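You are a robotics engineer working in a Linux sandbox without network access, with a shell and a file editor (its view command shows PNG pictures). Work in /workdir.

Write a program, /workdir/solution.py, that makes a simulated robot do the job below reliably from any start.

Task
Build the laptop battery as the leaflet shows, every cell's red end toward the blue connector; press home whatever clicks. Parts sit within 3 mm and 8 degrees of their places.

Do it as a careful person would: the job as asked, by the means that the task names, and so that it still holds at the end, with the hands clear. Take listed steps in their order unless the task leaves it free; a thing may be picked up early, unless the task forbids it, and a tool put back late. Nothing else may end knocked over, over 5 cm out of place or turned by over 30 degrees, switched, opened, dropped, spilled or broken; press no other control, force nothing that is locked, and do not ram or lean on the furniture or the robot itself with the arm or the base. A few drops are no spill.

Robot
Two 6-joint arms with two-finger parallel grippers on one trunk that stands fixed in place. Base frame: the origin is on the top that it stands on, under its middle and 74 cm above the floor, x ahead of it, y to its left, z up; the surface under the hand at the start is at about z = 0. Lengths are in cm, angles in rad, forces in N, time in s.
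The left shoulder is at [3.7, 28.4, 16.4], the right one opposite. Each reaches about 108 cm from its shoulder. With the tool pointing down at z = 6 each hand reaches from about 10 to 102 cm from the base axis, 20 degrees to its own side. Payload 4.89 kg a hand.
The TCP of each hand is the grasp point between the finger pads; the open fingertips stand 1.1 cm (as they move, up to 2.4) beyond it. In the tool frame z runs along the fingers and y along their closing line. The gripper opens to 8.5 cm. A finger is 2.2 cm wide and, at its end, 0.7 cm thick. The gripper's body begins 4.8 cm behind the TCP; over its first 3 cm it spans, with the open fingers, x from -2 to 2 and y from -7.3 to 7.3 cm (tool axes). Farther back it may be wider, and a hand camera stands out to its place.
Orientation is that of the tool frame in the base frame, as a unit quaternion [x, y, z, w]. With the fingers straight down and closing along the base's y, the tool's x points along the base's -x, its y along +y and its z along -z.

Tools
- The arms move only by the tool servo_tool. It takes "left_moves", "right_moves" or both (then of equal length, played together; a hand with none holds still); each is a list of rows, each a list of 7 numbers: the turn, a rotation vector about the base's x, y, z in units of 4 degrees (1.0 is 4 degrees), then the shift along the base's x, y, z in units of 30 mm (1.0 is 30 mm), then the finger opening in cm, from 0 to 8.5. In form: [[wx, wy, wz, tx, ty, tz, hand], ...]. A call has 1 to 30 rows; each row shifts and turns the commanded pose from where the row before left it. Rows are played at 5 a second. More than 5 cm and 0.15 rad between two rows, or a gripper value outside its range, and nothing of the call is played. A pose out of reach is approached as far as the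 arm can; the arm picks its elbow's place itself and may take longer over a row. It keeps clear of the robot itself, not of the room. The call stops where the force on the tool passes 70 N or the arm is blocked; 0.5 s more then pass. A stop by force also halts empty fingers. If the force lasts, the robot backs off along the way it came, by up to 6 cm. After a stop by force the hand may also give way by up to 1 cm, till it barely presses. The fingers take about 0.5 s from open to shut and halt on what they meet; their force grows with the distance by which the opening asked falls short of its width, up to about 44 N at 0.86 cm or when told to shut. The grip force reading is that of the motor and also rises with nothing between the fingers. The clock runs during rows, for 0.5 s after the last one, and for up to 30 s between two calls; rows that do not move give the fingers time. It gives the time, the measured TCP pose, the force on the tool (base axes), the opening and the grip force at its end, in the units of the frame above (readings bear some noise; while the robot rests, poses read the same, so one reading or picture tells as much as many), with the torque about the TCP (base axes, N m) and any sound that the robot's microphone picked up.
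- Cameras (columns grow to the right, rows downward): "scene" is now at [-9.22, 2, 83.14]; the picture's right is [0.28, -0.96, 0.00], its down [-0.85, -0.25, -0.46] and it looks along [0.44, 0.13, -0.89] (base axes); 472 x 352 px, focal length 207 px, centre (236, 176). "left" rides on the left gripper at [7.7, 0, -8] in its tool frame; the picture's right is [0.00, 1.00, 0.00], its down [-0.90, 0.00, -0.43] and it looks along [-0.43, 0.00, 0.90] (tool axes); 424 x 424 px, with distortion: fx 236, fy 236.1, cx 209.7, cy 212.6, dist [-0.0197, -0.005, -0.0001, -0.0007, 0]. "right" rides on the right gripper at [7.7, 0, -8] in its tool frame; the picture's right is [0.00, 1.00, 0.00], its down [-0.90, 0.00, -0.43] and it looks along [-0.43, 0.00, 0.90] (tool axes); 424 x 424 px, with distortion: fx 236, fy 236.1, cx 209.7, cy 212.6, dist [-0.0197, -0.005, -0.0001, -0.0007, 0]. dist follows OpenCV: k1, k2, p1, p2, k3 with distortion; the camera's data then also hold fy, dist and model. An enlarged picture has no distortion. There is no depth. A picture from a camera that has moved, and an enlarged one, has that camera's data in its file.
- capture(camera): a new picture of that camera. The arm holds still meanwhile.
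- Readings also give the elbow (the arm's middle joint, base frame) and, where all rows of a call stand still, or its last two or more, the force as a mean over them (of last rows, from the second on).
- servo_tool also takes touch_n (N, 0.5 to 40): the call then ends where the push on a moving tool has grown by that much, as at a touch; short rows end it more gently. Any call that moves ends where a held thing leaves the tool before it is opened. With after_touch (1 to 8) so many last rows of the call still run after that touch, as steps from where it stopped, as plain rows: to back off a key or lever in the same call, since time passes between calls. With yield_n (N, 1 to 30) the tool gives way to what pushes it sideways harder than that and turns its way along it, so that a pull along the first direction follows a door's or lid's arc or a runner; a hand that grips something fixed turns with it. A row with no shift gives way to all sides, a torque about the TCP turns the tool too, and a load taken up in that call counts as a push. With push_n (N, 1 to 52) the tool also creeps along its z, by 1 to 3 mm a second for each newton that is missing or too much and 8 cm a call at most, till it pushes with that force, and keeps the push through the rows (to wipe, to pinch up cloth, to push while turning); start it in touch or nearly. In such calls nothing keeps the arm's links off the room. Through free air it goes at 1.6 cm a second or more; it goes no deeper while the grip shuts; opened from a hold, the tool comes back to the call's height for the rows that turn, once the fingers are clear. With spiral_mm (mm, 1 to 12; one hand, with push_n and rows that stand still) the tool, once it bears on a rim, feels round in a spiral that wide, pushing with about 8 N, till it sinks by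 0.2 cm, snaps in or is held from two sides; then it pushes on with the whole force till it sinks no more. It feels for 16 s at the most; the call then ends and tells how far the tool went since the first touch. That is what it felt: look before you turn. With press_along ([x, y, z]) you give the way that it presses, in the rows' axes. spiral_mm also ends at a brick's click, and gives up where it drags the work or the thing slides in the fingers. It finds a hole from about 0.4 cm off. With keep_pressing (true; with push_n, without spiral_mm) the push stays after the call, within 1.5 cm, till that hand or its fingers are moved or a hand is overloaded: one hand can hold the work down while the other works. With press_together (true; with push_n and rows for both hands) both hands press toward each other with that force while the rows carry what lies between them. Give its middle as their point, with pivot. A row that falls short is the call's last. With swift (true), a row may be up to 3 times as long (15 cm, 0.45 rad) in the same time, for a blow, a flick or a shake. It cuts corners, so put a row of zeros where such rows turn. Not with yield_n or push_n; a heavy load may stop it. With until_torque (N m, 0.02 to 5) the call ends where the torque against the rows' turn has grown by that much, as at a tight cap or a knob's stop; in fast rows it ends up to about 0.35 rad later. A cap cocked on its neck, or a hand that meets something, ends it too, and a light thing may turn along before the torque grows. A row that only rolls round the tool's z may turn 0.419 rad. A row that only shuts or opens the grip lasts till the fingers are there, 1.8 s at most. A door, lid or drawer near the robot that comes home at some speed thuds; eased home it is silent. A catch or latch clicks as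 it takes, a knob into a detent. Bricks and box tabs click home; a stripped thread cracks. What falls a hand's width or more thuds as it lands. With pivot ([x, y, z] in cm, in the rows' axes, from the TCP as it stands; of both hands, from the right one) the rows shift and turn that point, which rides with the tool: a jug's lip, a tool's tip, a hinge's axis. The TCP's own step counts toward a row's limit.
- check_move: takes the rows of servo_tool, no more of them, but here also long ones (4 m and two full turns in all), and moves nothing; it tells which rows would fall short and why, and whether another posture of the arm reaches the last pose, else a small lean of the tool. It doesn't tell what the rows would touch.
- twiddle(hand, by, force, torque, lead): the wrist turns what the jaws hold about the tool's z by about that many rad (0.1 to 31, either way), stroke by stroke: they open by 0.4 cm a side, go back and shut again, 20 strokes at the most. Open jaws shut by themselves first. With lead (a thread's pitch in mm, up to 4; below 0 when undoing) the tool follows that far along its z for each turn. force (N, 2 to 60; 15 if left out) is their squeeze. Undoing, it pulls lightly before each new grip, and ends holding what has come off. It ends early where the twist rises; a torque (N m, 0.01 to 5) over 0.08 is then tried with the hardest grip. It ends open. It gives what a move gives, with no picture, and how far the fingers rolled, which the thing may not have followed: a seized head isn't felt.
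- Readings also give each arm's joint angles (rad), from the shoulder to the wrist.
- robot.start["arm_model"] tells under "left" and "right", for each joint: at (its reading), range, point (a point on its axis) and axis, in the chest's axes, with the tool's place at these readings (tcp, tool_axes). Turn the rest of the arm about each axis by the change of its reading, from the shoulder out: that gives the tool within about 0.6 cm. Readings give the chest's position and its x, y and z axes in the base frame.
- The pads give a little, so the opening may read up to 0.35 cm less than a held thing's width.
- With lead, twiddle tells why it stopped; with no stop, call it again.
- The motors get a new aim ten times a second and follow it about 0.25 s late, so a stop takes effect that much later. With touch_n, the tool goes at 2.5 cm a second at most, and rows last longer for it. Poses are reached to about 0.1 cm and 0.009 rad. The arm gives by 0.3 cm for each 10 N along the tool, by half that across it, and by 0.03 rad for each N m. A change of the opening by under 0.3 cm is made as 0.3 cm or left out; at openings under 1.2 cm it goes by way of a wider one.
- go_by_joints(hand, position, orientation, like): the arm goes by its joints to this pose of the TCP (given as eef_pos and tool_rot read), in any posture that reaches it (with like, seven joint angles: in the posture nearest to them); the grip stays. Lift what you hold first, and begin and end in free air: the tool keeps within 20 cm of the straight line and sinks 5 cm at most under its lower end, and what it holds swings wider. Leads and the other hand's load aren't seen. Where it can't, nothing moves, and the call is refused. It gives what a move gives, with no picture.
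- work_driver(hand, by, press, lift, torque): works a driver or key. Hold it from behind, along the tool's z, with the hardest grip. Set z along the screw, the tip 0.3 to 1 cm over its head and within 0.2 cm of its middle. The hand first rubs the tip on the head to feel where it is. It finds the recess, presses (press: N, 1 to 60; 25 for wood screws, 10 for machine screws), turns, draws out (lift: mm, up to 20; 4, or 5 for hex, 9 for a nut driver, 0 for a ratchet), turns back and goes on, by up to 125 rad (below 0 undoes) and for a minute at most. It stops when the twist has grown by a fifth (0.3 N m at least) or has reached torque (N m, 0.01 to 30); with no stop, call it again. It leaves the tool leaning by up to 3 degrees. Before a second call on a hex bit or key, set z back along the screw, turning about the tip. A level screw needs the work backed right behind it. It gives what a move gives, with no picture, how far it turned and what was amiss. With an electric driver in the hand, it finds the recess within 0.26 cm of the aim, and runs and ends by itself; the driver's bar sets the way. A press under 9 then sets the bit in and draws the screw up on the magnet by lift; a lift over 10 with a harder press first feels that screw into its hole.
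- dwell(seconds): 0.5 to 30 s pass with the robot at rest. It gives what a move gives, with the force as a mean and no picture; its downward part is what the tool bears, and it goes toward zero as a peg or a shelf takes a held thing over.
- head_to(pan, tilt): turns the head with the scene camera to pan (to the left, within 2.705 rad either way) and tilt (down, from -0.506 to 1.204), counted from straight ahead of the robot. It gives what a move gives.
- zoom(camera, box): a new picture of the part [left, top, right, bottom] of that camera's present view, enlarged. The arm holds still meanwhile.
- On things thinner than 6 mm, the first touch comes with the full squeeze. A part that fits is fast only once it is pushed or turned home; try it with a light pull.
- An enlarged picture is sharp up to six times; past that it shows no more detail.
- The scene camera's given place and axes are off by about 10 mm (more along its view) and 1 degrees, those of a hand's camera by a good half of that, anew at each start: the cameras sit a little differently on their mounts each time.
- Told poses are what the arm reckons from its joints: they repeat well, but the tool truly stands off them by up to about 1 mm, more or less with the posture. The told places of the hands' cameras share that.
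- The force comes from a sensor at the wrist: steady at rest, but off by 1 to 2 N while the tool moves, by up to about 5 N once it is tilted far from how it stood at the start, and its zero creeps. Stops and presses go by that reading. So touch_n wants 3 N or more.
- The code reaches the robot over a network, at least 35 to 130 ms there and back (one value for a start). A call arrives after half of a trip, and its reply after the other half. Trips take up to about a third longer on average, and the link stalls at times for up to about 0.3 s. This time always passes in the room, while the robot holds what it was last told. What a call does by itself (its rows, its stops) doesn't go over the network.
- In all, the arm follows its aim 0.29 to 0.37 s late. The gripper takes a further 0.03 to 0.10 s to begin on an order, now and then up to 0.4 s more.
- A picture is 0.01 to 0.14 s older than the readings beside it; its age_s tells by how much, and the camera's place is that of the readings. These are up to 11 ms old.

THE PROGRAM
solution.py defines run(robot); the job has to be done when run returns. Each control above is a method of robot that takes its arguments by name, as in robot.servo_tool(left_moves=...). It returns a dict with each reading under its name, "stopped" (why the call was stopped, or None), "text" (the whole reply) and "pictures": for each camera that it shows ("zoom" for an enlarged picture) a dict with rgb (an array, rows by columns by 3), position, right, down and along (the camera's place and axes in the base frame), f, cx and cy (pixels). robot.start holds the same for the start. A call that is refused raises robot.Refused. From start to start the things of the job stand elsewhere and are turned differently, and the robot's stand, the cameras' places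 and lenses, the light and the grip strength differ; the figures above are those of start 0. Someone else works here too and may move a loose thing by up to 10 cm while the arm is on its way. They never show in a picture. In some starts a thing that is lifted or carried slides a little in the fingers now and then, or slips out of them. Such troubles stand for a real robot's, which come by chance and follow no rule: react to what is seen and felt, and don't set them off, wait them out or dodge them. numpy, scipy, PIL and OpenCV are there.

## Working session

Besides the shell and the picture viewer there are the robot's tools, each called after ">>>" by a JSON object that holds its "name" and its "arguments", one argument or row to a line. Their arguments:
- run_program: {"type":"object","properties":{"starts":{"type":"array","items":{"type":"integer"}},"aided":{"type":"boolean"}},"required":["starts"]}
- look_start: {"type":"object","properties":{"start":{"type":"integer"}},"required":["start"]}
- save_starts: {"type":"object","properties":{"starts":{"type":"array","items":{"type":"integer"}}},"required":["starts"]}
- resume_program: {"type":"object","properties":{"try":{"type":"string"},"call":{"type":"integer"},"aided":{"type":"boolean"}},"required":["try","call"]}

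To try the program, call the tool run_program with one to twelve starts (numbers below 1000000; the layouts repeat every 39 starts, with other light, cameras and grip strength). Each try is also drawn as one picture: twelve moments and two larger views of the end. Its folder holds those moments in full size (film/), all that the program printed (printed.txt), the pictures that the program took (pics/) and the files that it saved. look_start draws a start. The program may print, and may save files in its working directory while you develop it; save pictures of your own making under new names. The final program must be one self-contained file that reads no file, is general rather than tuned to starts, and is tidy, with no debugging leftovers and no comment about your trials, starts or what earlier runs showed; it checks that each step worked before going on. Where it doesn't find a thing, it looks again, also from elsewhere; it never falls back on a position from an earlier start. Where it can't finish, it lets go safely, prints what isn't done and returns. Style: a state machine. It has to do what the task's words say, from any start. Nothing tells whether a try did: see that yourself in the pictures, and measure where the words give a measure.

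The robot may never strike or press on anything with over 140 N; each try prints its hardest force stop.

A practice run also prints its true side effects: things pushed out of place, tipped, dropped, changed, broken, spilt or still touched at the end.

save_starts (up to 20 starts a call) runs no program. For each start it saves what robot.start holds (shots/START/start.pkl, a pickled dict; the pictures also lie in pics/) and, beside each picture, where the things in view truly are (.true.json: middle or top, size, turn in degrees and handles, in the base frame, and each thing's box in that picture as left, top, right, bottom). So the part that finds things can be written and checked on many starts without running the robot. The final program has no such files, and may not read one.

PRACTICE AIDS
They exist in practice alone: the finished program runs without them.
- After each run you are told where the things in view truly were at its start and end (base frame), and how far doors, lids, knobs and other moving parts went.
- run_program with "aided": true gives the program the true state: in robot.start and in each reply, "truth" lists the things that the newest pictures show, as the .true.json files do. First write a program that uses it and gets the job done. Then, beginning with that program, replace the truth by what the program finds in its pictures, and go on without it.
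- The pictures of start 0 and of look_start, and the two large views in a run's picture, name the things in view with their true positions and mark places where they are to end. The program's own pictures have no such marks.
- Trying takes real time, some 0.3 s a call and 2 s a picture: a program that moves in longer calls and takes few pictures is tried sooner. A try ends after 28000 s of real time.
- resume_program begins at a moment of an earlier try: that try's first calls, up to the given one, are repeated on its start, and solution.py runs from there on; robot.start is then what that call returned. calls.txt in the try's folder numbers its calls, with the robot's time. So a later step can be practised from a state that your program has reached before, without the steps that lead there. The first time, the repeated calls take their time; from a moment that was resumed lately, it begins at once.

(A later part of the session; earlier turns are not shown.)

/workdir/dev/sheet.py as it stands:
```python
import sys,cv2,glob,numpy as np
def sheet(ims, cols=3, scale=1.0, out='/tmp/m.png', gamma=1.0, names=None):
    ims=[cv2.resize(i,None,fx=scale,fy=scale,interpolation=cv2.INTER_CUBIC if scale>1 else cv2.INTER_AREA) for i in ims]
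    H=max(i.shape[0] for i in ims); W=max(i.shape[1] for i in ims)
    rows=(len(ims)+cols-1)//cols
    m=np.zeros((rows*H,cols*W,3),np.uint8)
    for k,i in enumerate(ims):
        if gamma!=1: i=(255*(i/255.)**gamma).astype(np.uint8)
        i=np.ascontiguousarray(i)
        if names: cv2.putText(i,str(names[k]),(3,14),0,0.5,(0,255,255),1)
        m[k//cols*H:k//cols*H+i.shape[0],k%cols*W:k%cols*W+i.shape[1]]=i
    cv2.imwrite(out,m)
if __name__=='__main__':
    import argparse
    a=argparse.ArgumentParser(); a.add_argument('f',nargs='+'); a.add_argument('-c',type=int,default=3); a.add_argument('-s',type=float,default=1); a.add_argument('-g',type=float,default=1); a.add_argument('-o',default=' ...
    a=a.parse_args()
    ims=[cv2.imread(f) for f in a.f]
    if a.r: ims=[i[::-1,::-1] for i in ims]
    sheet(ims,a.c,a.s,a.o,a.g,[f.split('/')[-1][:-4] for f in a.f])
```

```bash
cd /workdir; cat dev/log.py; cat dev/off.py; tail -75 runs/061_start256/trace.txt
```

```text
# ======== dev logging
import pickle, time
np.set_printoptions(precision=2, suppress=True, linewidth=220)
LOG = []; TAG = ['']; TRUTH = [[]]; NOW = [0]
_snap = Arm.snap
def snap(self, target=None, field=None):
    robot = self.robot; orig = robot.zoom; got = {}
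    class P:
        def __getattr__(s, k): return getattr(robot, k)
        def zoom(s, **kw): got['r'] = orig(**kw); return got['r']
    self.robot = P()
    try: v = _snap(self, target, field)
    finally: self.robot = robot
    r = got['r']; TRUTH[0] = r.get('truth', []); pic = dict(r['pictures']['zoom'])
    v.index = len(LOG)
    LOG.append(dict(tag=TAG[0], arm=self.name, pic=pic, tool=(self.pose.p, self.pose.R), width=self.width, truth=TRUTH[0], target=target, bias=self.bias, offset=self.offset,
                    mount=(self.mount.p, self.mount.R), white=self.white))
    return v
Arm.snap = snap
def save(**kw): pickle.dump(dict(log=LOG, **kw), open('log.pkl', 'wb'))
"""offline helpers: load logs as Views"""
import sys,pickle,glob
sys.path.insert(0,'/workdir/dev')
from sheet import sheet
for f in sorted(glob.glob('/workdir/src/*.py')): exec(compile(open(f).read(),f,'exec'))
np.set_printoptions(precision=2,suppress=True,linewidth=220)
class FakeArm:
    def __init__(s,name): s.name=name; s.mount=Pose((0,0,0)); s.white=None; s.offset=np.zeros(3)
class Lazy:
    def __init__(s,D,arms): s.D,s.arms,s.c=D,arms,{}
    def __len__(s): return len(s.D['log'])
    def __getitem__(s,i):
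        if isinstance(i,slice): return [s[j] for j in range(*i.indices(len(s)))]
        if i not in s.c:
            if len(s.c)>60: s.c.pop(next(iter(s.c)))
            l=s.D['log'][i]; a=s.arms[l['arm']]; a.pose=Pose(*l['tool']); a.width=l['width']; a.white=l['white']; a.offset=l.get('offset',np.zeros(3))
            v=View(l['pic'],a); v.tool=a.pose; v.tag=l['tag']; v.truth=l['truth']; v.target=l['target']; v.raw=l['pic']['rgb']; v.index=i; s.c[i]=v
        return s.c[i]
    def tagged(s,tag,arm=None): return [i for i,l in enumerate(s.D['log']) if l['tag']==tag and arm in(None,l['arm'])]
def load(run):
    D=pickle.load(open(f'/workdir/runs/{run}/log.pkl','rb')); arms={n:FakeArm(n) for n in('left','right')}
    for l in D['log']: arms[l['arm']].mount=Pose(*l['mount'])
    return D,arms,Lazy(D,arms)
def draw(v,kind=None,pose=None,img=None,col=(0,255,255)):
    if img is None: img=np.ascontiguousarray(v.raw[:,:,::-1])
    if kind is not None:
        for pts,t,s in kind.outlines(v,pose):
            h=cv2.convexHull((v.project(pose(pts))*16).astype(np.int32)); cv2.polylines(img,[h],True,col,1,cv2.LINE_AA,4)
    return img
def show(ims,cols=4,scale=0.8,names=None,gamma=1): sheet([i[::-1,::-1] for i in ims],cols,scale,names=names,gamma=gamma)
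[insert] t=1170 call=976 
   #608 ell clamp v[193] sup 0.89 [29.66 -2.4   5.17] y89.7 t0.8 d[0.01 0.01 0.01] w[0.  0.9 0. ] T[29.6, -2.4, 5.2] y-90 t2
   #609 ell clamp v[193] sup 0.90 [29.67 -2.4   5.15] y89.7 t1.1 d[0.   0.01 0.03] w[0.  1.1 0. ] T[29.6, -2.4, 5.2] y-90 t2
   HOLD ell clamp truth-expected (tool axes) [ 0.05  0.02 -0.03] tilt 2; taken [-0.02  0.01 -0.01]
   feel (5,) free left [ 0.04 -0.01  0.05] F [-0.7  0.6 -0.4] w 1.6  in shell [0.02 0.05 0.85] turn [-0.11 -0.11 -0.34]
   feel (8,) touch left [0.07 0.02 0.53] F [-0.3  0.8  1.9] w 1.6  in shell [-0.01  0.08  0.11] turn [-0.11 -0.11 -0.34]
[press] t=1185 call=986 
   feel (5,) touch left [-0.01 -0.02  0.82] F [-0.1  0.7  0.8] w 0.0 
   !! heard: snap t=1193.3 [29.54 -2.41  5.77]
      pushing F [-1.5 -2.8 29. ] pose [29.54 -2.41  5.77] aim [29.46 -2.49  4.7 ]
   push snaps 1 F [-0.1  1.   0. ] dz -0.07
   feel (5,) touch left [-0.01 -0.01  0.69] F [-0.1  0.9  0.5] w 0.0 
   heights [-0.01] snapped True
[check] t=1200 call=998 
[inspect_plate] t=1200 call=998 
   shell v194 [29.86  5.56  1.03] y-89.92 d[0.   0.02] [29.8, 5.6, 2.2]
   standing act plate v[196] #620 sup 0.80 [29.56 16.79  2.11] y-89.8 t2.5 R2[0.04 0.   1.  ] T[29.5, 16.8, 2.1] y-90 t0
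[inspect_plate] t=1206 call=1007 
   standing act plate v[197] #629 sup 0.83 [29.59  9.97  2.14] y-90.3 t1.5 R2[0.03 0.   1.  ] T[29.6, 9.9, 2.1] y-90 t0
[inspect_plate] t=1208 call=1010 
   standing act plate v[198] #638 sup 0.82 [29.62  3.1   2.15] y-88.4 t0.9 R2[-0.02  0.    1.  ] T[29.6, 3.1, 2.1] y-89 t0
[inspect_plate] t=1209 call=1013 
   standing act plate v[199] #647 sup 0.89 [29.64 -3.89  2.14] y-90.0 t9.5 R2[-0.16 -0.    0.99] T[29.6, -3.9, 2.1] y-90 t11
[straighten] t=1211 call=1016 
   feel (4,) free left [-0.07 -0.02 -0.07] F [-0.8  1.1  0.4] w 1.52 
   feel (4,) free left [-0.02  0.04 -0.07] F [-0.5  0.6 -0.3] w 1.52 
[inspect_plate] t=1223 call=1022 
   shell v200 [29.85  5.56  1.03] y-89.78 d[-0.   -0.01] [29.8, 5.6, 2.2]
   standing act plate v[202] #657 sup 0.85 [29.64 -3.71  2.14] y-90.1 t2.0 R2[-0.04 -0.    1.  ] T[29.6, -3.8, 2.1] y-90 t1
[inspect_circuit] t=1229 call=1031 
   overhang v203 -0.01 T[32.2, 6.5, 2.2] y-90 t0
[examine] t=1231 call=1034 upper shell [ 0.02 -0.04]
   recognise per shell v[204, 205] #687 sup 0.77 [39.52  5.5   1.86] y-89.9 t0.0 R2[ 0. -0.  1.] 
   take_in v204 {'clamp': -1}
   plan right fit cost 0.0 open 7.00 roll 48 z[-0. -0. -1.] 1.1s
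[pick] t=1235 call=1041 
   #688 per shell v[206] sup 0.80 [39.51  5.54  1.86] y-89.9 t0.0 d[-0.01  0.04 -0.  ] w[-0. -0. -0.] 
   take w 5.60 (5.60) F [-2.   0.6  2.8]
[insert] t=1251 call=1050 
   #714 per shell v[207] sup 0.89 [29.86  5.52  5.92] y-89.9 t0.2 d[-0.03  0.01  0.03] w[ 0.  -0.1  0.2] T[29.9, 5.5, 5.9] y-90 t0
   #715 per shell v[207] sup 0.90 [29.86  5.53  5.9 ] y-89.9 t0.2 d[-0.03  0.01  0.04] w[ 0.  -0.1  0.2] T[29.9, 5.5, 5.9] y-90 t0
   HOLD per shell truth-expected (tool axes) [-0.01 -0.03  0.05] tilt 0; taken [0.   0.01 0.01]
   feel (5,) free left [ 0.08 -0.03 -0.05] F [-0.5  0.6 -0.7] w 5.6  in shell [0.03 0.08 1.95] turn [0.08 0.08 0.11]
   feel (8,) touch left [ 0.07 -0.01  1.42] F [ 0.   1.  -0.6] w 5.6  in shell [0.01 0.07 1.  ] turn [0.08 0.08 0.11]
   feel (8,) touch left [-0.01  0.02  0.53] F [-0.2  0.9  0.8] w 5.6  in shell [-0.02 -0.07  0.11] turn [0.08 0.24 0.11]
[press] t=1273 call=1065 
   feel (5,) touch left [-0.03  0.02  0.8 ] F [-0.3  1.1  0.4] w 0.0 
   !! heard: snap t=1281.8 [29.78  5.53  6.  ]
      pushing F [-0.8 -2.  27. ] pose [29.78  5.53  6.  ] aim [29.67  5.49  4.96]
   push snaps 1 F [-0.8  0.8  0. ] dz -0.06
   feel (5,) touch left [ 0.01 -0.06  0.66] F [-0.3  0.8  1.1] w 0.0 
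   feel (5,) touch left [0.01 0.06 0.69] F [-0.5  0.6  0.7] w 0.0 
   feel (5,) touch left [0.07 0.01 0.68] F [-0.3  1.1  0.8] w 0.0 
   heights [-0.04 -0.01 -0.02] snapped True
[check] t=1303 call=1086 
[leave] t=1303 call=1086 
The battery is built.
   under the cover: [3, 4, 5, 6, 7, 8, 9, 10, 11, 12, 13, 14, 15, 16] before (array([-0.01,  0.04,  0.05]), 0.0, 0) after (array([-0.01, -0.06, -0.05]), 0.0, 0)
   FINAL 0 contact plate [-0.03 -0.05  0.  ] 0.0 0
   FINAL 1 contact plate [0.01 0.05 0.  ] 0.0 0
   FINAL 2 contact plate [-0.05  0.05  0.  ] 1.0 0
   FINAL 3 contact plate [-0.   -0.05  0.  ] 0.0 8
   FINAL 4 cell [-0.16 -0.05  0.  ] 1.0 23
   FINAL 5 cell [-0.21 -0.05  0.  ] 0.0 0
   FINAL 6 cell [-0.17  0.05  0.  ] 0.0 135
   FINAL 7 cell [-0.16 -0.05  0.  ] 0.0 23
   FINAL 8 cell [-0.02  0.05  0.  ] 0.0 0
   FINAL 9 cell [-0.07 -0.05  0.  ] 0.0 0
   FINAL 10 thermal fuse [-0.08 -0.01  0.  ] 0.0 0
   FINAL 11 connector [-0.08 -0.04  0.  ] 0.0 0
   FINAL 12 protection board [-0.01 -0.06 -0.05] 0.0 0
   FINAL 13 cell clamp [-0.03 -0.05 -0.03] 0.0 0
   FINAL 14 cell clamp [ 0.01 -0.05 -0.03] 0.0 0
   FINAL 15 cell clamp [-0.04  0.05 -0.03] 0.0 0
   FINAL 16 upper shell [-0.02  0.04 -0.05] 0.0 0
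```

```bash
cd /workdir; tail -60 runs/059_start251/trace.txt; sed -n 330,376p runs/059_start258/trace.txt
```

```text
[inspect_plate] t=1145 call=892 
   shell v164 [29.8   5.65  1.02] y-89.87 d[-0.01 -0.01] [29.8, 5.6, 2.2]
   standing act plate v[166] #568 sup 0.88 [29.51 16.99  2.1 ] y-89.9 t12.5 R2[0.22 0.   0.98] T[29.5, 16.9, 2.1] y-90 t14
[straighten] t=1150 call=901 
   feel (4,) free left [0.   0.04 0.03] F [-0.2  0.7 -0.5] w 1.47 
   feel (4,) free left [0.03 0.09 0.09] F [ 0.1  0.5 -1.1] w 1.47 
[inspect_plate] t=1162 call=907 
   shell v167 [29.8   5.65  1.02] y-89.94 d[0. 0.] [29.8, 5.6, 2.2]
   standing act plate v[169] #578 sup 0.79 [29.52 16.77  2.1 ] y-89.4 t1.1 R2[-0.02 -0.    1.  ] T[29.5, 16.7, 2.1] y-90 t0
[inspect_plate] t=1170 call=918 
   standing act plate v[170] #587 sup 0.90 [29.52  9.99  2.1 ] y-88.4 t2.5 R2[-0.04  0.    1.  ] T[29.5, 9.9, 2.1] y-89 t0
[inspect_plate] t=1172 call=921 
   standing act plate v[171] #596 sup 0.86 [29.53  3.14  2.1 ] y-88.3 t0.6 R2[0.01 0.   1.  ] T[29.5, 3.1, 2.1] y-89 t0
[inspect_plate] t=1174 call=924 
   standing act plate v[172] #605 sup 0.87 [29.56 -3.74  2.11] y-88.0 t0.9 R2[ 0.02 -0.    1.  ] T[29.5, -3.8, 2.1] y-88 t0
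[inspect_circuit] t=1176 call=927 
   overhang v173 -0.03 T[32.1, 6.5, 2.2] y-90 t0
[examine] t=1178 call=930 upper shell [ 0.02 -0.04]
   recognise per shell v[174, 175] #633 sup 0.86 [39.53  5.58  1.86] y-89.9 t0.0 R2[-0.  0.  1.] 
   take_in v174 {'board': -1}
   plan right fit cost 0.0 open 7.00 roll 48 z[ 0.  0. -1.] 1.0s
[pick] t=1182 call=937 
   #634 per shell v[176] sup 0.84 [39.54  5.58  1.85] y-89.9 t0.0 d[ 0.  0. -0.] w[-0.  0. -0.] T[39.5, 5.5, 1.8] y-90 t0
   take w 5.59 (5.60) F [-1.   0.7  0.6]
[insert] t=1198 call=946 
   #660 per shell v[177] sup 0.93 [29.87  5.64  5.9 ] y-89.7 t0.2 d[-0.02  0.    0.04] w[-0.   0.1 -0.3] T[29.9, 5.6, 5.9] y-90 t0
   #661 per shell v[177] sup 0.94 [29.87  5.65  5.87] y-89.7 t0.2 d[-0.02 -0.    0.07] w[-0.   0.1 -0.3] T[29.9, 5.6, 5.9] y-90 t0
   HOLD per shell truth-expected (tool axes) [ 0.03 -0.04  0.05] tilt 0; taken [ 0.01 -0.    0.02]
   feel (5,) free left [ 0.07  0.01 -0.05] F [-0.7 -0.1 -1.5] w 5.59  in shell [-0.01  0.08  1.95] turn [ 0.08 -0.24 -0.06]
   feel (8,) touch left [ 0.01 -0.04  0.52] F [-0.7  0.2  0.9] w 5.59  in shell [0.04 0.02 0.1 ] turn [ 0.16 -0.32 -0.14]
[press] t=1216 call=959 
   feel (5,) touch left [-0.03  0.02  0.76] F [-0.2  0.3  0.2] w 0.0 
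   !! heard: snap t=1225.7 [29.74  5.62  5.96]
      pushing F [-2.9 -3.3 26.7] pose [29.74  5.62  5.96] aim [29.64  5.57  4.89]
   push snaps 1 F [-0.2  0.4 -0.8] dz -0.05
   feel (5,) touch left [-0.02 -0.04  0.65] F [0.  0.2 0.2] w 0.0 
   feel (5,) touch left [0.04 0.02 0.64] F [-0.1  0.3  0.5] w 0.0 
   feel (5,) touch left [0.02 0.01 0.65] F [-0.3 -0.4  0.6] w 0.0 
   heights [-0.05 -0.06 -0.05] snapped True
[check] t=1246 call=979 
[leave] t=1246 call=979 
The battery is built.
   under the cover: [3, 5, 7, 10, 11, 16] before (array([-0.01, -0.06,  0.05]), 0.0, 0) after None
   FINAL 0 contact plate [ 0.08 -0.05  0.  ] 0.0 0
   FINAL 1 contact plate [ 0.01 -0.05  0.  ] 1.0 0
   FINAL 2 contact plate [-0.05 -0.05  0.  ] 1.0 0
   FINAL 3 contact plate [ 0.1  -0.05  0.  ] 0.0 8
   FINAL 4 cell [ 0.04 -0.05  0.  ] 0.0 0
   FINAL 5 cell [-0.11 -0.05  0.  ] 0.0 0
   FINAL 6 cell [-0.08 -0.05  0.  ] -1.0 22
   FINAL 7 cell [-0.06 -0.05  0.  ] 0.0 0
   FINAL 8 cell [ 0.08 -0.05  0.  ] 0.0 45
   FINAL 9 cell [ 0.03 -0.05  0.  ] 0.0 0
   FINAL 10 thermal fuse [-0.08 -0.01  0.  ] 0.0 0
   FINAL 11 connector [-0.08 -0.04  0.  ] 0.0 0
   FINAL 12 protection board [-0.01 -0.06  0.05] 0.0 0
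   FINAL 13 cell clamp [-0.03 -0.05 -0.03] 0.0 0
   FINAL 14 cell clamp [ 0.01 -0.05 -0.03] 0.0 0
   FINAL 15 cell clamp [ 0.05 -0.05 -0.03] 0.0 0
   FINAL 16 upper shell [-0.02  0.04 -0.05] 0.0 0
[inspect_circuit] t=1043 call=732 
   overhang v144 0.02 T[37.3, 6.5, 2.1] y-90 t0
[examine] t=1044 call=735 cell clamp [-5.78 -0.25]
   recognise ell clamp v[145, 146] #519 sup 0.09 [30.33  4.91  2.01] y-0.1 t0.0 R2[ 0. -0.  1.] T[36.5, -12.5, 2.0] y-82 t0
[miss] t=1048 call=741 
The cell clamp is not where it was expected.
[examine] t=1048 call=741 cell clamp [-5.78 -0.25]
   recognise ell clamp v[147, 148] #533 sup 0.99 [ 36.47 -12.48   1.99] y-81.9 t0.0 R2[-0. -0.  1.] T[36.5, -12.5, 2.0] y-82 t0
   take_in v147 {'clamp': -1}
   plan right fit cost 0.0 open 2.70 roll -17 z[-0.  0. -1.] 1.4s
[pick] t=1053 call=748 
   #534 ell clamp v[149] sup 0.93 [ 36.49 -12.46   1.98] y-81.9 t0.0 d[ 0.02  0.02 -0.  ] w[-0.  0. -0.] T[36.5, -12.5, 2.0] y-82 t0
   take w 1.59 (1.60) F [-0.2  0.6  0.4]
[insert] t=1065 call=755 
   #536 ell clamp v[150] sup 0.55 [34.59 11.32  5.07] y-89.7 t1.1 d[ 0.07 -0.01  0.04] w[-0. -1. -0.] T[34.7, 11.3, 4.9] y-90 t0
   #537 ell clamp v[150] sup 0.39 [34.65 11.33  5.62] y-89.8 t6.7 d[ 0.01  0.   -0.51] w[-0.  -6.6  0. ] T[34.7, 11.3, 4.9] y-90 t0
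   HOLD ell clamp truth-expected (tool axes) [-0.04 -0.02  0.21] tilt 0; taken [-0.    0.01 -0.  ]
   feel (5,) free left [ 0.05 -0.05 -0.01] F [-0.2  0.4  0.9] w 1.59  in shell [0.05 0.05 0.79] turn [-0.11 -0.11  0.23]
   feel (8,) touch left [ 0.04 -0.03  0.81] F [0.  0.8 1.5] w 1.59  in shell [0.03 0.04 0.39] turn [-0.11 -0.11  0.23]
   feel (8,) touch left [-0.04  0.02  0.99] F [-0.1  0.6  0.6] w 1.59  in shell [-0.02 -0.14  0.57] turn [-0.11  0.23 -0.12]
   feel (8,) touch left [-0.04  0.01  0.78] F [-1.   0.3  0.6] w 1.59  in shell [-0.01  0.04  0.36] turn [-0.11  0.23 -0.12]
   feel (8,) touch left [ 0.02 -0.05  0.82] F [-0.5 -0.2  1.3] w 1.59  in shell [-0.06  0.03  0.4 ] turn [ 0.46 -0.23 -0.12]
   feel (8,) touch left [0.04 0.08 0.8 ] F [0.1 0.7 1.4] w 1.59  in shell [0.01 0.05 0.38] turn [-0.11 -0.23  0.34]
   feel (8,) touch left [ 0.08 -0.01  0.81] F [ 0.  -0.2  0.9] w 1.59  in shell [-0.08 -0.03  0.39] turn [-0.23  0.34 -0.12]
   feel (8,) touch left [-0.05 -0.06  0.81] F [-0.8  0.1  1.1] w 1.59  in shell [-0.05  0.05  0.39] turn [ 0.34 -0.23 -0.12]
   feel (8,) touch left [0.01 0.01 0.8 ] F [-0.1  0.6  1. ] w 1.59  in shell [ 0.09 -0.08  0.38] turn [-0.34 -0.11 -0.12]
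   feel (8,) touch left [0.02 0.02 1.01] F [-0.1  0.3  0.5] w 1.59  in shell [0.06 0.1  0.59] turn [0.11 0.23 0.23]
   feel (8,) touch left [-0.03  0.04  1.01] F [0.  0.7 0.5] w 1.59  in shell [-0.05 -0.02  0.59] turn [ 0.12 -0.34  0.06]
   !! stopped in row 1 (right hand): the held thing left the tool; the commanded pose is now the measured one t=1147.6 [34.57 11.42  5.93]
insert: the part slipped out of the fingers
[recover] t=1148 call=816 
   feel (20,) free left [-0.02 -0.03 -0.01] F [-0.3  0.1 -1.1] w 0.61 
[examine] t=1153 call=819 cell clamp [-5.78 -0.25]
   shell v151 [34.83  5.62  1.01] y-89.96 d[-0.02 -0.03] [34.8, 5.6, 2.2]
   recognise ell clamp v[153, 154] #547 sup 0.93 [34.63 11.39  3.35] y-96.4 t2.3 R2[ 0.04 -0.01  1.  ] T[34.6, 11.4, 3.4] y-97 t0
   take_in v153 {'clamp': -1}
[press] t=1162 call=831 
   feel (5,) touch left [ 0.03 -0.    0.81] F [-0.2  0.4  1. ] w 0.0 
      pushing F [-2.2 -2.4 27.8] pose [34.61 11.4   5.84] aim [34.5  11.32  4.67]
   !! heard: snap t=1174.0 [34.6  11.34  5.75]
      pushing F [-0.6 -1.4 30. ] pose [34.6  11.34  5.75] aim [34.45 11.27  4.42]
   push snaps 1 F [0.  0.4 0.2] dz -0.04
   feel (5,) touch left [ 0.02 -0.    0.73] F [-0.1  0.8  1. ] w 0.0 
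   heights [0.03] snapped True
[check] t=1182 call=844 
[examine] t=1182 call=844 cell clamp [ 1.08 -0.25]
   shell v155 [34.86  5.61  1.01] y-90.00 d[0.01 0.03] [34.9, 5.6, 2.2]
```

```bash
cd /workdir; cat src/f_bench.py; sed -n 1,60p src/d_shell.py
```

```text
# ---------------------------------------------------------------- what is known of the bench

class Bench:
    """The job board with all that stands on it and round it."""

    # The holders that stand on the job board, as (middle, size) in the shell's frame.
    HOLDERS = ([((u, -6.5, 0.4), (1.5, 1.0, 0.8)) for u in (17.5, 21.3, 25.1, 28.9)]
               + [((u, -8.0, 0.4), (0.9, 1.7, 0.8)) for u in (-4, 4)]
               + [((u, 1.7, 0.4), (1.2, 2.5, 0.8)) for u in (18.0, 23.2, 28.4)])
    # Flat stretches of the board where a part can be put down, in the same frame.
    CLEARINGS = ([(u, v) for u in (21, 25, 17.5, 29) for v in (8, 10.5)] + [(u, v) for u in (-19, -24, -29) for v in (9, 11)]
                 + [(u, -10) for u in (11, -11, 0, 20)] + [(u, 9.5) for u in (0, 7, -7)])

    def __init__(self, shell, bases):
        self.board = self.shell = shell
        self.bases = bases      # of the arms, as wide as their feet
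        self.sighted = False    # whether the shell has been measured since it was last touched
        self.places = leaflet_steps()
        self.parts, self.clutter, self.rejected = [], [], []
        self.misses = 0         # how often a part was not where it was expected
        self.leaflet = leaflet_pose(shell((2, 15.5, -1)), bearing(shell.R[:, 0]))
        self.leaflet_width = 64

    # where things are

    @property
    def top(self):
        return self.board.p[2]

    def over_board(self, p):
        return np.all(np.abs(self.board.local(p) - BOARD_MIDDLE)[:2] < BOARD_SIZE[:2] / 2)

    def over_shell(self, p, margin=0.0):
        return np.all(np.abs(self.shell.local(p))[:2] < SHELL_SIZE[:2] / 2 + margin)

    def on_bench(self, p):
        """Whether a point lies low, and where an arm can reach it."""
        return abs(p[2] - self.top) < 6 and any(np.linalg.norm((p - base.pose.p)[:2]) < SPAN for base in self.bases)

    def ground(self, p):
        return self.top - (0 if self.over_board(p) else BOARD_SIZE[2])

    def settle(self, view, point, height):
        """The spot along the line of sight to point that lies height over the shell, the board or the table."""
        on_shell, on_board, on_table = (view.at_height(view.project(point), self.top + rise + height) for rise in (1, 0, -BOARD_SIZE[2]))
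        return on_shell if self.over_shell(on_shell) else on_board if self.over_board(on_board) else on_table

    def lay(self, kind, views, pose, support):
        """The pose made to rest flat on the board, the table or a holder, if the views bear that out as well."""
        flat = laid_flat(pose)
        if flat.degrees_from(pose) < (22 if kind is CLAMP else 13) and not self.over_shell(pose.p):
            for ground in (self.top, self.top - BOARD_SIZE[2], self.top + 0.8)[:3 if kind is CLAMP else 2]:
                rise = ground + kind.extent(lowest_axis(pose)) - pose.p[2]
                if abs(rise) < 0.35:
                    resting, backing = fit(LEVEL_CLAMP if kind is CLAMP else kind, flat.raised(rise), views, LEVEL, reach=0.3)
                    if backing > support - (0.25 if kind is CIRCUIT else 0.15):
                        return resting, backing
        return pose, support

    def follow(self, board):
        """Takes all that is on the job board along with it, if a jolt has moved it."""
        if board is not None and (board.cm_from(self.board) > 0.4 or board.degrees_from(self.board) > 1):
            jolt = board @ self.board.inverse()
            for part in self.parts:
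                part.pose = jolt @ part.pose if self.over_board(part.pose.p) else part.pose
            self.board = self.shell = board

    def seats(self, place):
        """The poses, alike to look at, in which a part fills the place."""
        return [self.shell @ place.seat @ spin(UP, twin) for twin in place.kind.twins]

    def place_of(self, part):
        """The open place that a part has got into, and its seat there; or (None, None)."""
        for place in self.places:
            if place.kind is part.kind and not place.filled:
                for seat in self.seats(place):
                    off = np.abs(seat.local(part.pose.p))
                    if np.all(off < (0.5, 0.35, part.kind.caught + 0.15)) and part.kind.turned_by(part.pose, seat) < 16:
                        return place, seat
        return None, None

    # what the arms keep clear of

    def floor(self):
        return [Solid(self.board @ Pose((0, 0, -6)), (300, 300, 10)), Solid(self.board @ Pose(BOARD_MIDDLE), BOARD_SIZE)]

    def leaflet_solids(self):
        sheet = vec(self.leaflet_width, LEAFLET_SIZE[1], 3)
        stand = flat_pose(self.leaflet.p, bearing(self.leaflet.R[:, 0]))
        return [Solid(self.leaflet @ Pose((0, sheet[1] / 2, -1.5)), sheet),
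                Solid(stand @ Pose((0, 10.5, 0)), (self.leaflet_width, 20, 1))]

    def fitted(self, kinds=LOOSE_KINDS, without=None):
        return [place.kind.solid(self.seats(place)[0]) for place in self.places
                if place.filled and place.kind in kinds and place is not without]

    def battery(self, without=None):
        return ([Solid(self.shell.raised(0.6), (*SHELL_SIZE[:2], 1.2))] + self.fitted(without=without)
                + [Solid(self.shell @ Pose((peg, MIDDLE_RIB, 1.2)), (0.6, 0.4, 2.5)) for peg in PEGS])

    def things(self, without=None):
        """All that stands on the floor, but for one part or one filled place."""
        brackets = [Solid(self.board @ Pose((u * 11.9, v * 2.6, 0.25)), (2.2, 2.2, 0.5)) for u, v in product((-1, 1), repeat=2)]
        holders = [Solid(self.board @ Pose(middle), size) for middle, size in self.HOLDERS]
        loose = [part.kind.solid(part.pose) for part in self.parts if part is not without]
        return MAST + self.leaflet_solids() + self.clutter + brackets + holders + self.battery(without) + loose

    def bears(self, part, pose):
        """Whether the part, at that pose, lies on something and is not sunk into the board or the table."""
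        body = pose(part.kind.points)
        gaps = [solid.distance(body).min() for solid in self.floor() + self.things(part)]
        return min(gaps) < 0.6 and min(gaps[:2]) > -0.45

    def hidden(self, eye, point):
        """Whether the leaflet, the mast or an arm's base stands between an eye and a point."""
        sight = np.linspace(eye, point, 60)
        return (any(solid.distance(sight).min() < 0 for solid in (self.leaflet_solids()[0], *MAST[1:]))
                or any(base.distance(sight).min() < -1.2 for base in self.bases))

    # the loose parts

    def known(self, kind):
        return [part for part in self.parts if part.kind is kind]

    def wanted(self, kind):
        """How many parts of a kind are still to be found."""
        return sum(place.kind is kind and not place.filled for place in self.places) - len(self.known(kind))

    def neighbours(self, part):
        return [other for other in self.parts if other is not part and other.kind.solid(other.pose).distance(part.pose.p)[0] < 4]

    def accounted_for(self, kind, pose, but=None):
        """Whether something seen at pose is a thing that is known already, other than the part given."""
        lookalikes = {FUSE: (PLATE, CONNECTOR), CLAMP: (COVER,)}.get(kind, ())
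        others = [part for part in self.parts if part is not but]
        known = self.fitted((kind, *lookalikes)) + [part.kind.solid(part.pose) for part in others if part.kind in lookalikes]
        alike = [part for part in others if part.kind is kind]
        near = 1.4 if but is None else min(1.4, but.pose.cm_from(pose))
        return (any(solid.distance(pose.p)[0] < 0.3 for solid in known)
                or any(solid.distance(pose.p)[0] < -0.5 for solid in self.clutter)
                or any(part.pose.cm_from(pose) < near for part in alike)
                or any(kind.solid(part.pose).distance(pose.p)[0] < 0.7 for part in alike if but is None or part.proven))

    def take_in(self, view, kinds=(COVER, *LOOSE_KINDS[:-1])):
        """Adds the loose parts and the cloth that a picture shows."""
        for _, area, outline in view.blobs(view.tint("orange") > 0.5, self.top + 1):
            middle, length, width, heading = rectangle(outline)
            if area > 25 and width > 3:
                self.clutter.append(Solid(flat_pose(middle, heading), (length + 1, width + 1, 9)))
        for kind in kinds:
            if all(place.filled for place in self.places if place.kind is kind):
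                continue
            for pose in kind.spot(view, self):
                plain = view.inside(view.project(pose.p), 8) and self.on_bench(pose.p) and not self.hidden(view.camera.p, pose.p)
                rejected = any(part.kind is kind and part.pose.cm_from(pose) < 1 for part in self.rejected)
                likely = self.wanted(kind) > 0 or not self.over_shell(pose.p, 1)
                if plain and likely and not rejected and not self.accounted_for(kind, pose):
                    self.parts.append(Part(kind, pose))

    def update(self, part, pose):
        """Notes where a part has been recognised, and strikes off what was only another sighting of it."""
        part.pose, part.proven = pose, True
        self.parts = [other for other in self.parts if other is part or other.kind is not part.kind or other.pose.cm_from(pose) > 1]

    def note_neighbours(self, part, views):
        """Measures what lies round a part in close views of it."""
        self.take_in(views[0], (CELL, FUSE, CONNECTOR))
        for other in self.neighbours(part):
            if other.kind in (CELL, COVER, FUSE, CONNECTOR):
                kind = other.kind
                pose, support = kind.recognise(other, views, self) if isinstance(kind, Block) else kind.measure(other.pose, views)
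                other.pose = pose if support > 0.5 else other.pose

    def strike_off(self, part):
        self.parts.remove(part)
        self.misses += 1
        if not part.proven:
            self.rejected.append(part)


# ---------------------------------------------------------------- the lower shell
# Its frame: the origin is under its middle, on the board; x runs toward the connector, y toward the
# protection board's channel, z up.

SHELL_SIZE = vec(24.18, 5.6, 1.0)
FLOOR = WALL = 0.2
MIDDLE_RIB = -0.25
ROWS = (0.85, -1.35)
SLOTS = (-11.175, -4.315, 2.545, 9.405)
BAYS = (-7.745, -0.885, 5.975)
PEGS = (-5.775, 1.085, 7.945)
CROSSES = np.array([(bay + 2.64, row, FLOOR) for bay in BAYS for row in ROWS])
ROUND_ENDS = np.array([(end * u, row, 0.5) for end in (-1, 1) for u in (9.5, 10.5, 11.5, 13.3, 14.1, 15) for row in ROWS])
BOARD_SIZE, BOARD_MIDDLE = vec(68, 27, 1.0), vec(0, 0.5, -0.5)


def find_crosses(view, z, guess=None):
    """The shell's rough pose from the red plus signs on its floor and its dark ends, and the pixel of each whole sign."""
    marks = np.array([middle for middle, area, _ in view.blobs(view.tint("red") > 0.3, z) if 0.06 < area < 0.7])
    lightness = np.minimum(view.value / np.percentile(view.value, 85), 1) - 0.5
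    best, spots, most = None, None, 3.5
    for a, b, cross in product(marks, marks, CROSSES[:4]):
        scale = np.linalg.norm(b - a) / (BAYS[1] - BAYS[0])
        if abs(scale - 1) > 0.2:
            continue
        rotation = turn(UP, bearing(b - a))
        pattern = a + scale * (CROSSES - cross) @ rotation.T
        pose = Pose(pattern.mean(axis=0) - rotation @ CROSSES.mean(axis=0), rotation)
        hits = np.sum(np.linalg.norm(pattern[:, None] - marks, axis=2).min(axis=1) < 0.4)
        ends = view.project(a + scale * (ROUND_ENDS - cross) @ rotation.T)
        beyond = np.sign(np.abs(ROUND_ENDS[:, 0]) - SHELL_SIZE[0] / 2)
        merit = hits + np.mean(view.sample(lightness, ends) * view.inside(ends) * beyond)
        likely = hits > 4 if guess is None else pose.cm_from(guess) < 3.3 and pose.degrees_from(guess) < 15
        if likely and merit > most:
            best, spots, most = pose, pattern, merit
    if best is None:
        return None, {}
    redness = np.maximum(view.rgb[..., 0] - view.rgb[..., 1] - 0.04, 0)
    rows, columns = np.indices(redness.shape)
    found = {}
    for index, cross in enumerate(spots):
        mark = marks[np.argmin(np.linalg.norm(marks - cross, axis=1))]
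        pixel, radius = view.project(mark), 0.6 * view.scale(mark)
        if np.linalg.norm(mark - cross) < 0.4 and view.inside(pixel, radius):
            weights = redness * (np.hypot(columns - pixel[0], rows - pixel[1]) < radius)
            weights = np.minimum(weights, 0.6 * weights.max())
            pixel = vec((weights * columns).sum(), (weights * rows).sum()) / weights.sum()
            arms = view.at_height(pixel, mark[2]) + 0.26 * np.array([best.R[:, 0], -best.R[:, 0], best.R[:, 1], -best.R[:, 1]])
            if view.sample(weights, view.project(arms)).min() > 0.6 * weights.max():
                found[index] = pixel
    return best, found


def solve_mount(arm, sightings, shell):
    """Finds how the camera really sits on the hand, and the shell's pose, from the crosses in several views."""
    def unpack(q):
        return (Pose(q[:3], Rotation.from_rotvec(q[3:6]).as_matrix()),
                Pose(shell.p + q[6:9], turn(UP, q[9]) @ shell.R))
```

```bash
cd /workdir; sed -n 1,330p src/e_parts.py
```

```text
# ---------------------------------------------------------------- the parts
# A part's own axes are the shell's axes once it is in its place.

class Grip:
    """A way to hold a part, and what that is for: to "fit" it, to "move", to "roll" it over or to "pass" it on."""

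    def __init__(self, kind, part_pose, purpose, cost, pad_end, approach, closing, landing=None):
        self.kind, self.part_pose, self.purpose, self.cost = kind, part_pose, purpose, cost
        self.width = 2 * kind.extent(closing)
        askew = purpose == "move" and max(abs(closing)) < 0.99
        self.narrowest = min(kind.size) if askew else self.width        # a part that is taken askew may turn square
        hand = Pose(pad_end - fingertip(self.width) * approach, np.column_stack([np.cross(closing, approach), closing, approach]))
        self.held = hand.inverse()                                      # the part's pose in the tool's frame
        self.landing = -part_pose.R[2] if landing is None else landing  # its own way that is down when it is put aside
        self.flush = pad_end @ approach > kind.boundary(approach)       # whether the fingertips reach past its underside
        self.grounded = False                                           # and have to be felt down onto what bears it
        self.sidelong = False                                           # whether the hand comes in from the side
        self.opening = self.stops = None

    def tool_at(self, part_pose):
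        return part_pose @ self.held.inverse()

    @property
    def tool(self):
        return self.tool_at(self.part_pose)

    @property
    def from_above(self):
        return self.tool.R[2, 2] < -0.62

    @property
    def way_out(self):
        """The way that the hand comes and goes, within the plane of the pads."""
        _, closing, approach = self.tool.R.T
        return square_to(-approach * (1, 1, 0.6) if self.sidelong else UP, closing)

    @property
    def bite(self):
        """How much of a pad, in square cm, lies against the part."""
        pad = [(x, 0, fingertip(self.width) - z) for x, z in product(np.arange(-1.05, 1.1, 0.1), np.arange(0.05, 2, 0.1))]
        return 0.01 * np.sum(self.kind.solid(self.held).distance(pad) < 0)

    @property
    def landing_height(self):
        """How high the part's middle is when it, or else the pad, first touches what it is put aside on."""
        pad = hand_solids(self.held.inverse(), self.width)[0]
        return max(self.kind.extent(self.landing), np.max(pad.corners() @ self.landing))


def lowest_axis(pose):
    """The own axis of a pose, with its sign, that points most nearly down."""
    index = np.argmax(np.abs(pose.R[2]))
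    return -np.sign(pose.R[2, index]) * np.eye(3)[index]


def laid_flat(pose):
    """The pose turned the least so that one of its own axes points straight down."""
    down = pose.R @ lowest_axis(pose)
    return pose.turned(turn(np.cross(down, -UP) + 1e-9, angle_between(down, -UP)), pose.p)


def top_up(pose):
    """Of the poses of a part whose top and bottom are alike, the one with its z the higher."""
    return pose if pose.R[2, 2] >= 0 else pose @ spin(X, 180)


def toward_robot(direction):
    return bearing(-direction if direction[0] > 0 else direction)


class Kind:
    """What all parts of one kind have in common."""

    name, size, tint = "", None, ""
    closing = Y                 # the own axis along which the fingers close to put it in
    depth = 0.6                 # how far the fingertips then reach below its top
    leans, shifts = (0,), (0,)  # how the hand may lean about the closing line for that, and stand off its middle
    skews = (0,)                # how far off square the fingers may close on it, only to move it
    slacks = (1.1, 0.6)         # how much wider than the part the fingers open to reach for it
    release = 0.5               # and to let go of it in the shell
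    twins = (0, 180)            # turns about its z after which it looks the same
    entry = 1.3                 # height over its seat at which it can first meet something
    caught = 0.28               # if it stops higher than this over its seat, it has missed its place
    gentle = 4                  # the force with which it is felt in
    steps = vec(0.09, 0.09, 2)  # the steps along, across and round in which its place is felt for
    lead = 0.12                 # where it gets lower by this much, it is taken to be nearer its place
    snaps = False               # whether it has to be pressed home
    play = None                 # how far along and across it may be seen off its seat, if that has to be looked at
    press_points = (0,)         # where along its x the fingertips press or feel its top
    field, leeway = 8.0, 180    # the span of a close picture, and how far a side view may swing
    free = vec(0.6, 0.6, 0.5, 6, 6, 10)

    def __init__(self):
        self.points = skin(np.outer(self.size, (-0.5, 0.5)), 0.8)

    # shape

    def solid(self, pose):
        return Solid(pose, self.size)

    def extent(self, direction):
        """How far the part reaches from its middle in one of its own directions."""
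        return np.abs(direction) @ self.size / 2

    def boundary(self, direction):
        """How far it is from its middle to its surface in one of its own directions."""
        return np.min(self.size / 2 / np.maximum(np.abs(direction), 1e-6))

    def turned_by(self, pose, seat):
        return pose.degrees_from(seat)

    # seeing it

    def outlines(self, view, pose):
        """Convex pieces of the model: own points, the tint that sets it off, and whether it has more or less of it."""
        return [(corners(self.size), self.tint, 1)]

    def spot(self, view, bench):
        """Rough poses of the parts of this kind that a picture shows."""
        return []

    def measure(self, pose, views, reach=0.6):
        return fit(self, pose, views, self.free, reach=reach)

    def astray(self, pose, view):
        """Its pose, if a view shows it elsewhere along its own length, which its long sides don't tell; else None."""
        half = int(self.size[0] / 2)
        fits = [fit(self, pose.shifted(shift * pose.R[:, 0]), [view], vec(0.5, 0.05, 0.05, 0.3, 1, 0.3), pose.R, 0.6)
                for shift in range(-half, half + 1)]
        best, support = max(fits, key=lambda result: result[1])
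        return best if support > fits[half][1] + 0.12 and best.cm_from(pose) > 0.5 else None

    def sides(self, pose):
        """The ways, as azimuths, from which it is looked at besides from above."""
        return (180,)

    def candidates(self, pose, views, bench):
        """Poses near the given one that may be the part's, each with how well the views bear it out."""
        starts = [pose] + [spotted for spotted in self.spot(views[0], bench) if 0.3 < spotted.cm_from(pose) < 5]
        return [self.measure(start.raised(rise), views, 0.9) for start in starts
                for rise in ((0, 1, -1) if bench.over_shell(start.p, 2) else (0,))]

    def named(self, pose, views):
        """Of the poses that have the same outline, the one that the part is to be known by."""
        return pose

    def recognise(self, part, views, bench):
        """The part's pose, and how well the views bear that out."""
        fits = [bench.lay(self, views, *result) for result in self.candidates(part.pose, views, bench)]
        fits = [(pose, support * (1 if bench.bears(part, pose) else 0.6)) for pose, support in fits
                if not bench.accounted_for(self, pose, but=part)]
        pose, support = max(fits, key=lambda result: result[1] + 0.1 * (laid_flat(result[0]).degrees_from(result[0]) < 1),
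                            default=(part.pose, 0.0))
        elsewhere = self.astray(pose, views[0])
        if elsewhere and not bench.accounted_for(self, elsewhere, but=part):
            pose, support = bench.lay(self, views, *self.measure(elsewhere, views))
        return self.named(pose, views), support

    # holding it

    def holds(self, pose, purpose, cost, closing, down, reach, leans=(0,), shifts=(0,)):
        """Grips that close along one own direction and come along another, till the fingertips are reach past the middle."""
        for sign, lean, shift in product((1, -1), leans, shifts):
            pad_end = down * (reach - PAD_HALF * abs(np.sin(np.radians(lean)))) + shift * np.cross(closing, down)
            yield Grip(self, pose, purpose, cost + abs(lean) / 12 + abs(shift), pad_end, turn(closing, lean) @ down, sign * closing)

    def fitting_grips(self, pose, place):
        reach = (place.depth or self.depth) - self.size[2] / 2
        return self.holds(pose, "fit", 0, self.closing, -UP, reach, self.leans, self.shifts)

    def righting_grips(self, pose):
        """Grips for a part that does not lie as it is to go in."""
        return []

    def moving_grips(self, pose):
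        for axis, skew in product(np.eye(3), self.skews):
            if abs(axis @ pose.R[2]) < 0.6 and 2 * self.extent(axis) < 7.5:
                down = square_to(-pose.R[2], axis)
                closing, half, cost = turn(down, skew) @ axis, self.boundary(down), 10 + abs(skew) / 8
                if half < 0.3:
                    yield from self.holds(pose, "move", cost, closing, down, half + 0.1, (0,), (0, 0.6, -0.6, 1.5, -1.5))
                    continue
                for depth, shallow in ((min(1.1, 2 * half - 0.12), 0), (0.5, 2))[:1 + (half > 0.5)]:
                    grips = self.holds(pose, "move", cost + shallow, closing, down, depth - half, (0, 15, -15, 30, -30), (0, 0.6, -0.6))
                    yield from (grip for grip in grips if grip.bite > 0.3)

    def grips(self, pose, place):
        return [*self.fitting_grips(pose, place), *self.righting_grips(pose), *self.moving_grips(pose)]


class Slab(Kind):
    """A thin part that goes in on edge; its bottom tapers."""

    TAPER = vec(0.11, 0.11, 0.18)
    passing_shifts = (0,)   # where along it one hand may hold it out to the other

    def ends(self, pose):
        """Frames in the middles of both ends of its upper face, with x outward, y toward its top and z out of the face."""
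        thin, long = np.eye(3)[np.argsort(self.size)[[0, 2]]]
        face = thin * np.sign(thin @ pose.R[2])
        return [pose @ Pose((end + face) * self.size / 2, np.column_stack([end, UP, face])) for end in (long, -long)]

    def uprightness(self, end, view):
        """How much better one of its ends fits a view as it is than upside down."""
        half, (cut, _, rise) = self.size[2] / 2, self.TAPER
        outline = np.array([(-0.5, half), (0, half), (0, rise - half), (-cut, -half), (-0.5, -half)])
        return outline_merit(view, end, outline) - outline_merit(view, end, outline * (1, -1))

    def righting_grips(self, pose):
        """If it lies flat: grips across its top and bottom edges, from which the other hand can take it."""
        down = -pose.R[2]
        if max(abs(down[2]), abs(down[np.argmax(self.size)])) > 0.35:
            return []
        return self.holds(pose, "pass", 3, square_to(UP, down), down, self.boundary(down) + 0.1, (0,), self.passing_shifts)


class Plate(Slab):
    name, size, tint = "contact plate", vec(0.12, 4.6, 1.8), "bright"
    leans, slacks, entry, caught, press_points, leeway = (0, 12, -12), (1.0, 0.6), 1.2, 0.55, (), 60
    play, passing_shifts, DOMES = (0.55, 0.3), (0, 0.4, -0.4), 1.1

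    def solid(self, pose):
        return Solid(pose, (0.25, 4.6, 1.8))

    def extent(self, direction):
        return max(super().extent(direction), 0.125)

    def domes(self, side):
        return [np.vstack([ring((side * x, y, 0), r, Y, UP, 16) for x, r in ((0.06, 0.44), (0.125, 0.22))])
                for y in (-self.DOMES, self.DOMES)]

    def outlines(self, view, pose):
        facing = unit(pose.local(view.camera.p))
        pieces = []
        if pose.R[2, 2] > 0.7 and facing[2] > 0.3:
            pieces.append((corners(self.size * (1, 1, 0), (0, 0, 0.9)), "bright", 1))
        if abs(facing[0]) > 0.22:
            pieces += [(dome, "gold", 1) for dome in self.domes(np.sign(facing[0]))] + [(corners(self.size), "bright", 0)]
        return pieces

    def dome_pairs(self, view, z, slack):
        domes = [middle for middle, area, _ in view.blobs(view.tint("gold") > 0.3, z) if 0.05 < area < 1.0]
        return [(a, b) for i, a in enumerate(domes) for b in domes[:i] if abs(np.linalg.norm(a - b) - 2 * self.DOMES) < slack]

    def spot(self, view, bench):
        for a, b in self.dome_pairs(view, bench.top + 0.8, 0.33):
            yield Pose((a + b) / 2, axes(square_to(view.camera.p - a, unit(a - b)), UP))
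        for _, _, outline in view.blobs(view.tint("pale") > 1.8, bench.top + 1.8):
            middle, length, width, heading = rectangle(outline)
            if abs(length - self.size[1]) < 0.5 and width < 0.45 and bench.over_shell(middle):
                yield flat_pose(middle - 0.9 * UP, heading - 90)

    def sides(self, pose):
        front = bearing(pose.R[:, 0] * np.sign(pose.R[2, 0] + 0.3) + 1e-3 * pose.R[:, 2])
        return front - 35, front + 35

    def candidates(self, pose, views, bench):
        if bench.over_shell(pose.p):
            standing, support = fit(STANDING_PLATE, flat_pose(pose.p, bearing(pose.R[:, 1]) - 90), views, vec(0.6, 0.6, 0.6, 8, 0.1, 10), pose.R)
            yield standing, support - 0.25
        else:
            yield self.measure(pose, views, 0.4)
        domes = self.locate_domes(pose, views)
        if domes is None:
            return
        along = unit(domes[1] - domes[0])
        for tip in range(-75, 91, 15):
            start = Pose(domes.mean(axis=0), axes(np.cross(along, UP), square_to(UP, along)) @ turn(Y, tip))
            start = start.shifted(-0.09 * np.sign(start.local(views[-1].camera.p)[0]) * start.R[:, 0])
            if start.p[2] - self.extent(start.R[2]) > bench.ground(start.p) - 0.35:
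                yield fit(self, start, views, vec(0.1, 0.1, 0.1, 2, 8, 2), start.R, 0.2)

    def locate_domes(self, pose, views):
        """Where the pair of domes nearest to pose is, by the views that agree best about it; or None."""
        sightings = [[(view, np.array(pair)) for pair in self.dome_pairs(view, pose.p[2], 0.6)] for view in views]
        found = []
        for these, those in combinations(sightings, 2):
            for (view_a, a), (view_b, b) in product(these, those):
                b = b if (a[1] - a[0]) @ (b[1] - b[0]) > 0 else b[::-1]
                domes, gaps = triangulate(view_a, view_a.project(a), view_b, view_b.project(b))
                off, misfit = np.linalg.norm(domes.mean(axis=0) - pose.p), abs(np.linalg.norm(domes[1] - domes[0]) - 2 * self.DOMES)
                if gaps.max() < 0.3 and misfit < 0.3 and off < 4:
                    found.append((off + 3 * (gaps.max() + misfit), domes))
        return min(found, key=lambda result: result[0], default=(0, None))[1]

    def named(self, pose, views):
        pose = top_up(pose)
        return pose if pose.local(views[-1].camera.p)[0] > 0 else pose @ spin(UP, 180)


class StandingPlate(Plate):
    """A plate as it shows in the shell, which its faces mirror: its top and, end-on, what of its end is over the rim."""

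    def outlines(self, view, pose):
        facing = unit(pose.local(view.camera.p))[1]
        top = corners(self.size * (1, 1, 0), (0, 0, 0.9))
        end = corners((self.size[0], 0, 1.0), (0, np.sign(facing) * self.size[1] / 2, 0.4))
        return [(piece, "bright", 1) for piece in ((top, end) if abs(facing) > 0.55 else (top,))]

    def measure(self, pose, views, reach=0.2):
        starts = [pose @ Pose((shift, 0, 0), turn(Y, lean)) for shift in (0, 0.18, -0.18) for lean in (0, 9, -9)]
        pose, support = max((fit(self, start, views, vec(0.2, 0.05, 0.05, 0.5, 10, 3), pose.R, reach) for start in starts),
                            key=lambda result: result[1])
        top = pose([(0, y, 0.9) for y in np.linspace(-2.1, 2.1, 30)])
        pale = [(view.saturation < 0.3) & (view.value > 0.5 * np.percentile(view.value, 85)) for view in views]
        return pose, support * np.mean([view.sample(mask.astype(float), view.project(top)) for view, mask in zip(views, pale)])


class Cell(Kind):
    name, size, tint = "cell", vec(6.5, 1.8, 1.8), "cell"
    depth, leans, shifts, twins, entry, caught, field = 1.2, (0, 10, -10), (0, 0.4, -0.4), (0,), 2.1, 1.3, 10.0
    free = vec(0.8, 0.8, 0.6, 8, 8, 12)
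    ROLLS = (0, 15, -15, 28, -28)

    def solid(self, pose):
        return Solid(pose, self.size, cylinder=True)

    def extent(self, direction):
        return 3.25 * abs(direction[0]) + 0.9 * np.hypot(*direction[1:])

    def turned_by(self, pose, seat):
        return angle_between(pose.R[:, 0], seat.R[:, 0])

    def outlines(self, view, pose):
        def tube(*xs):
            return np.vstack([ring((x, 0, 0), 0.89, Y, UP) for x in xs])
        return [(tube(-3.25, 3.16), "cell", 1), (tube(2.2, 3.16), "red", 1)]
```

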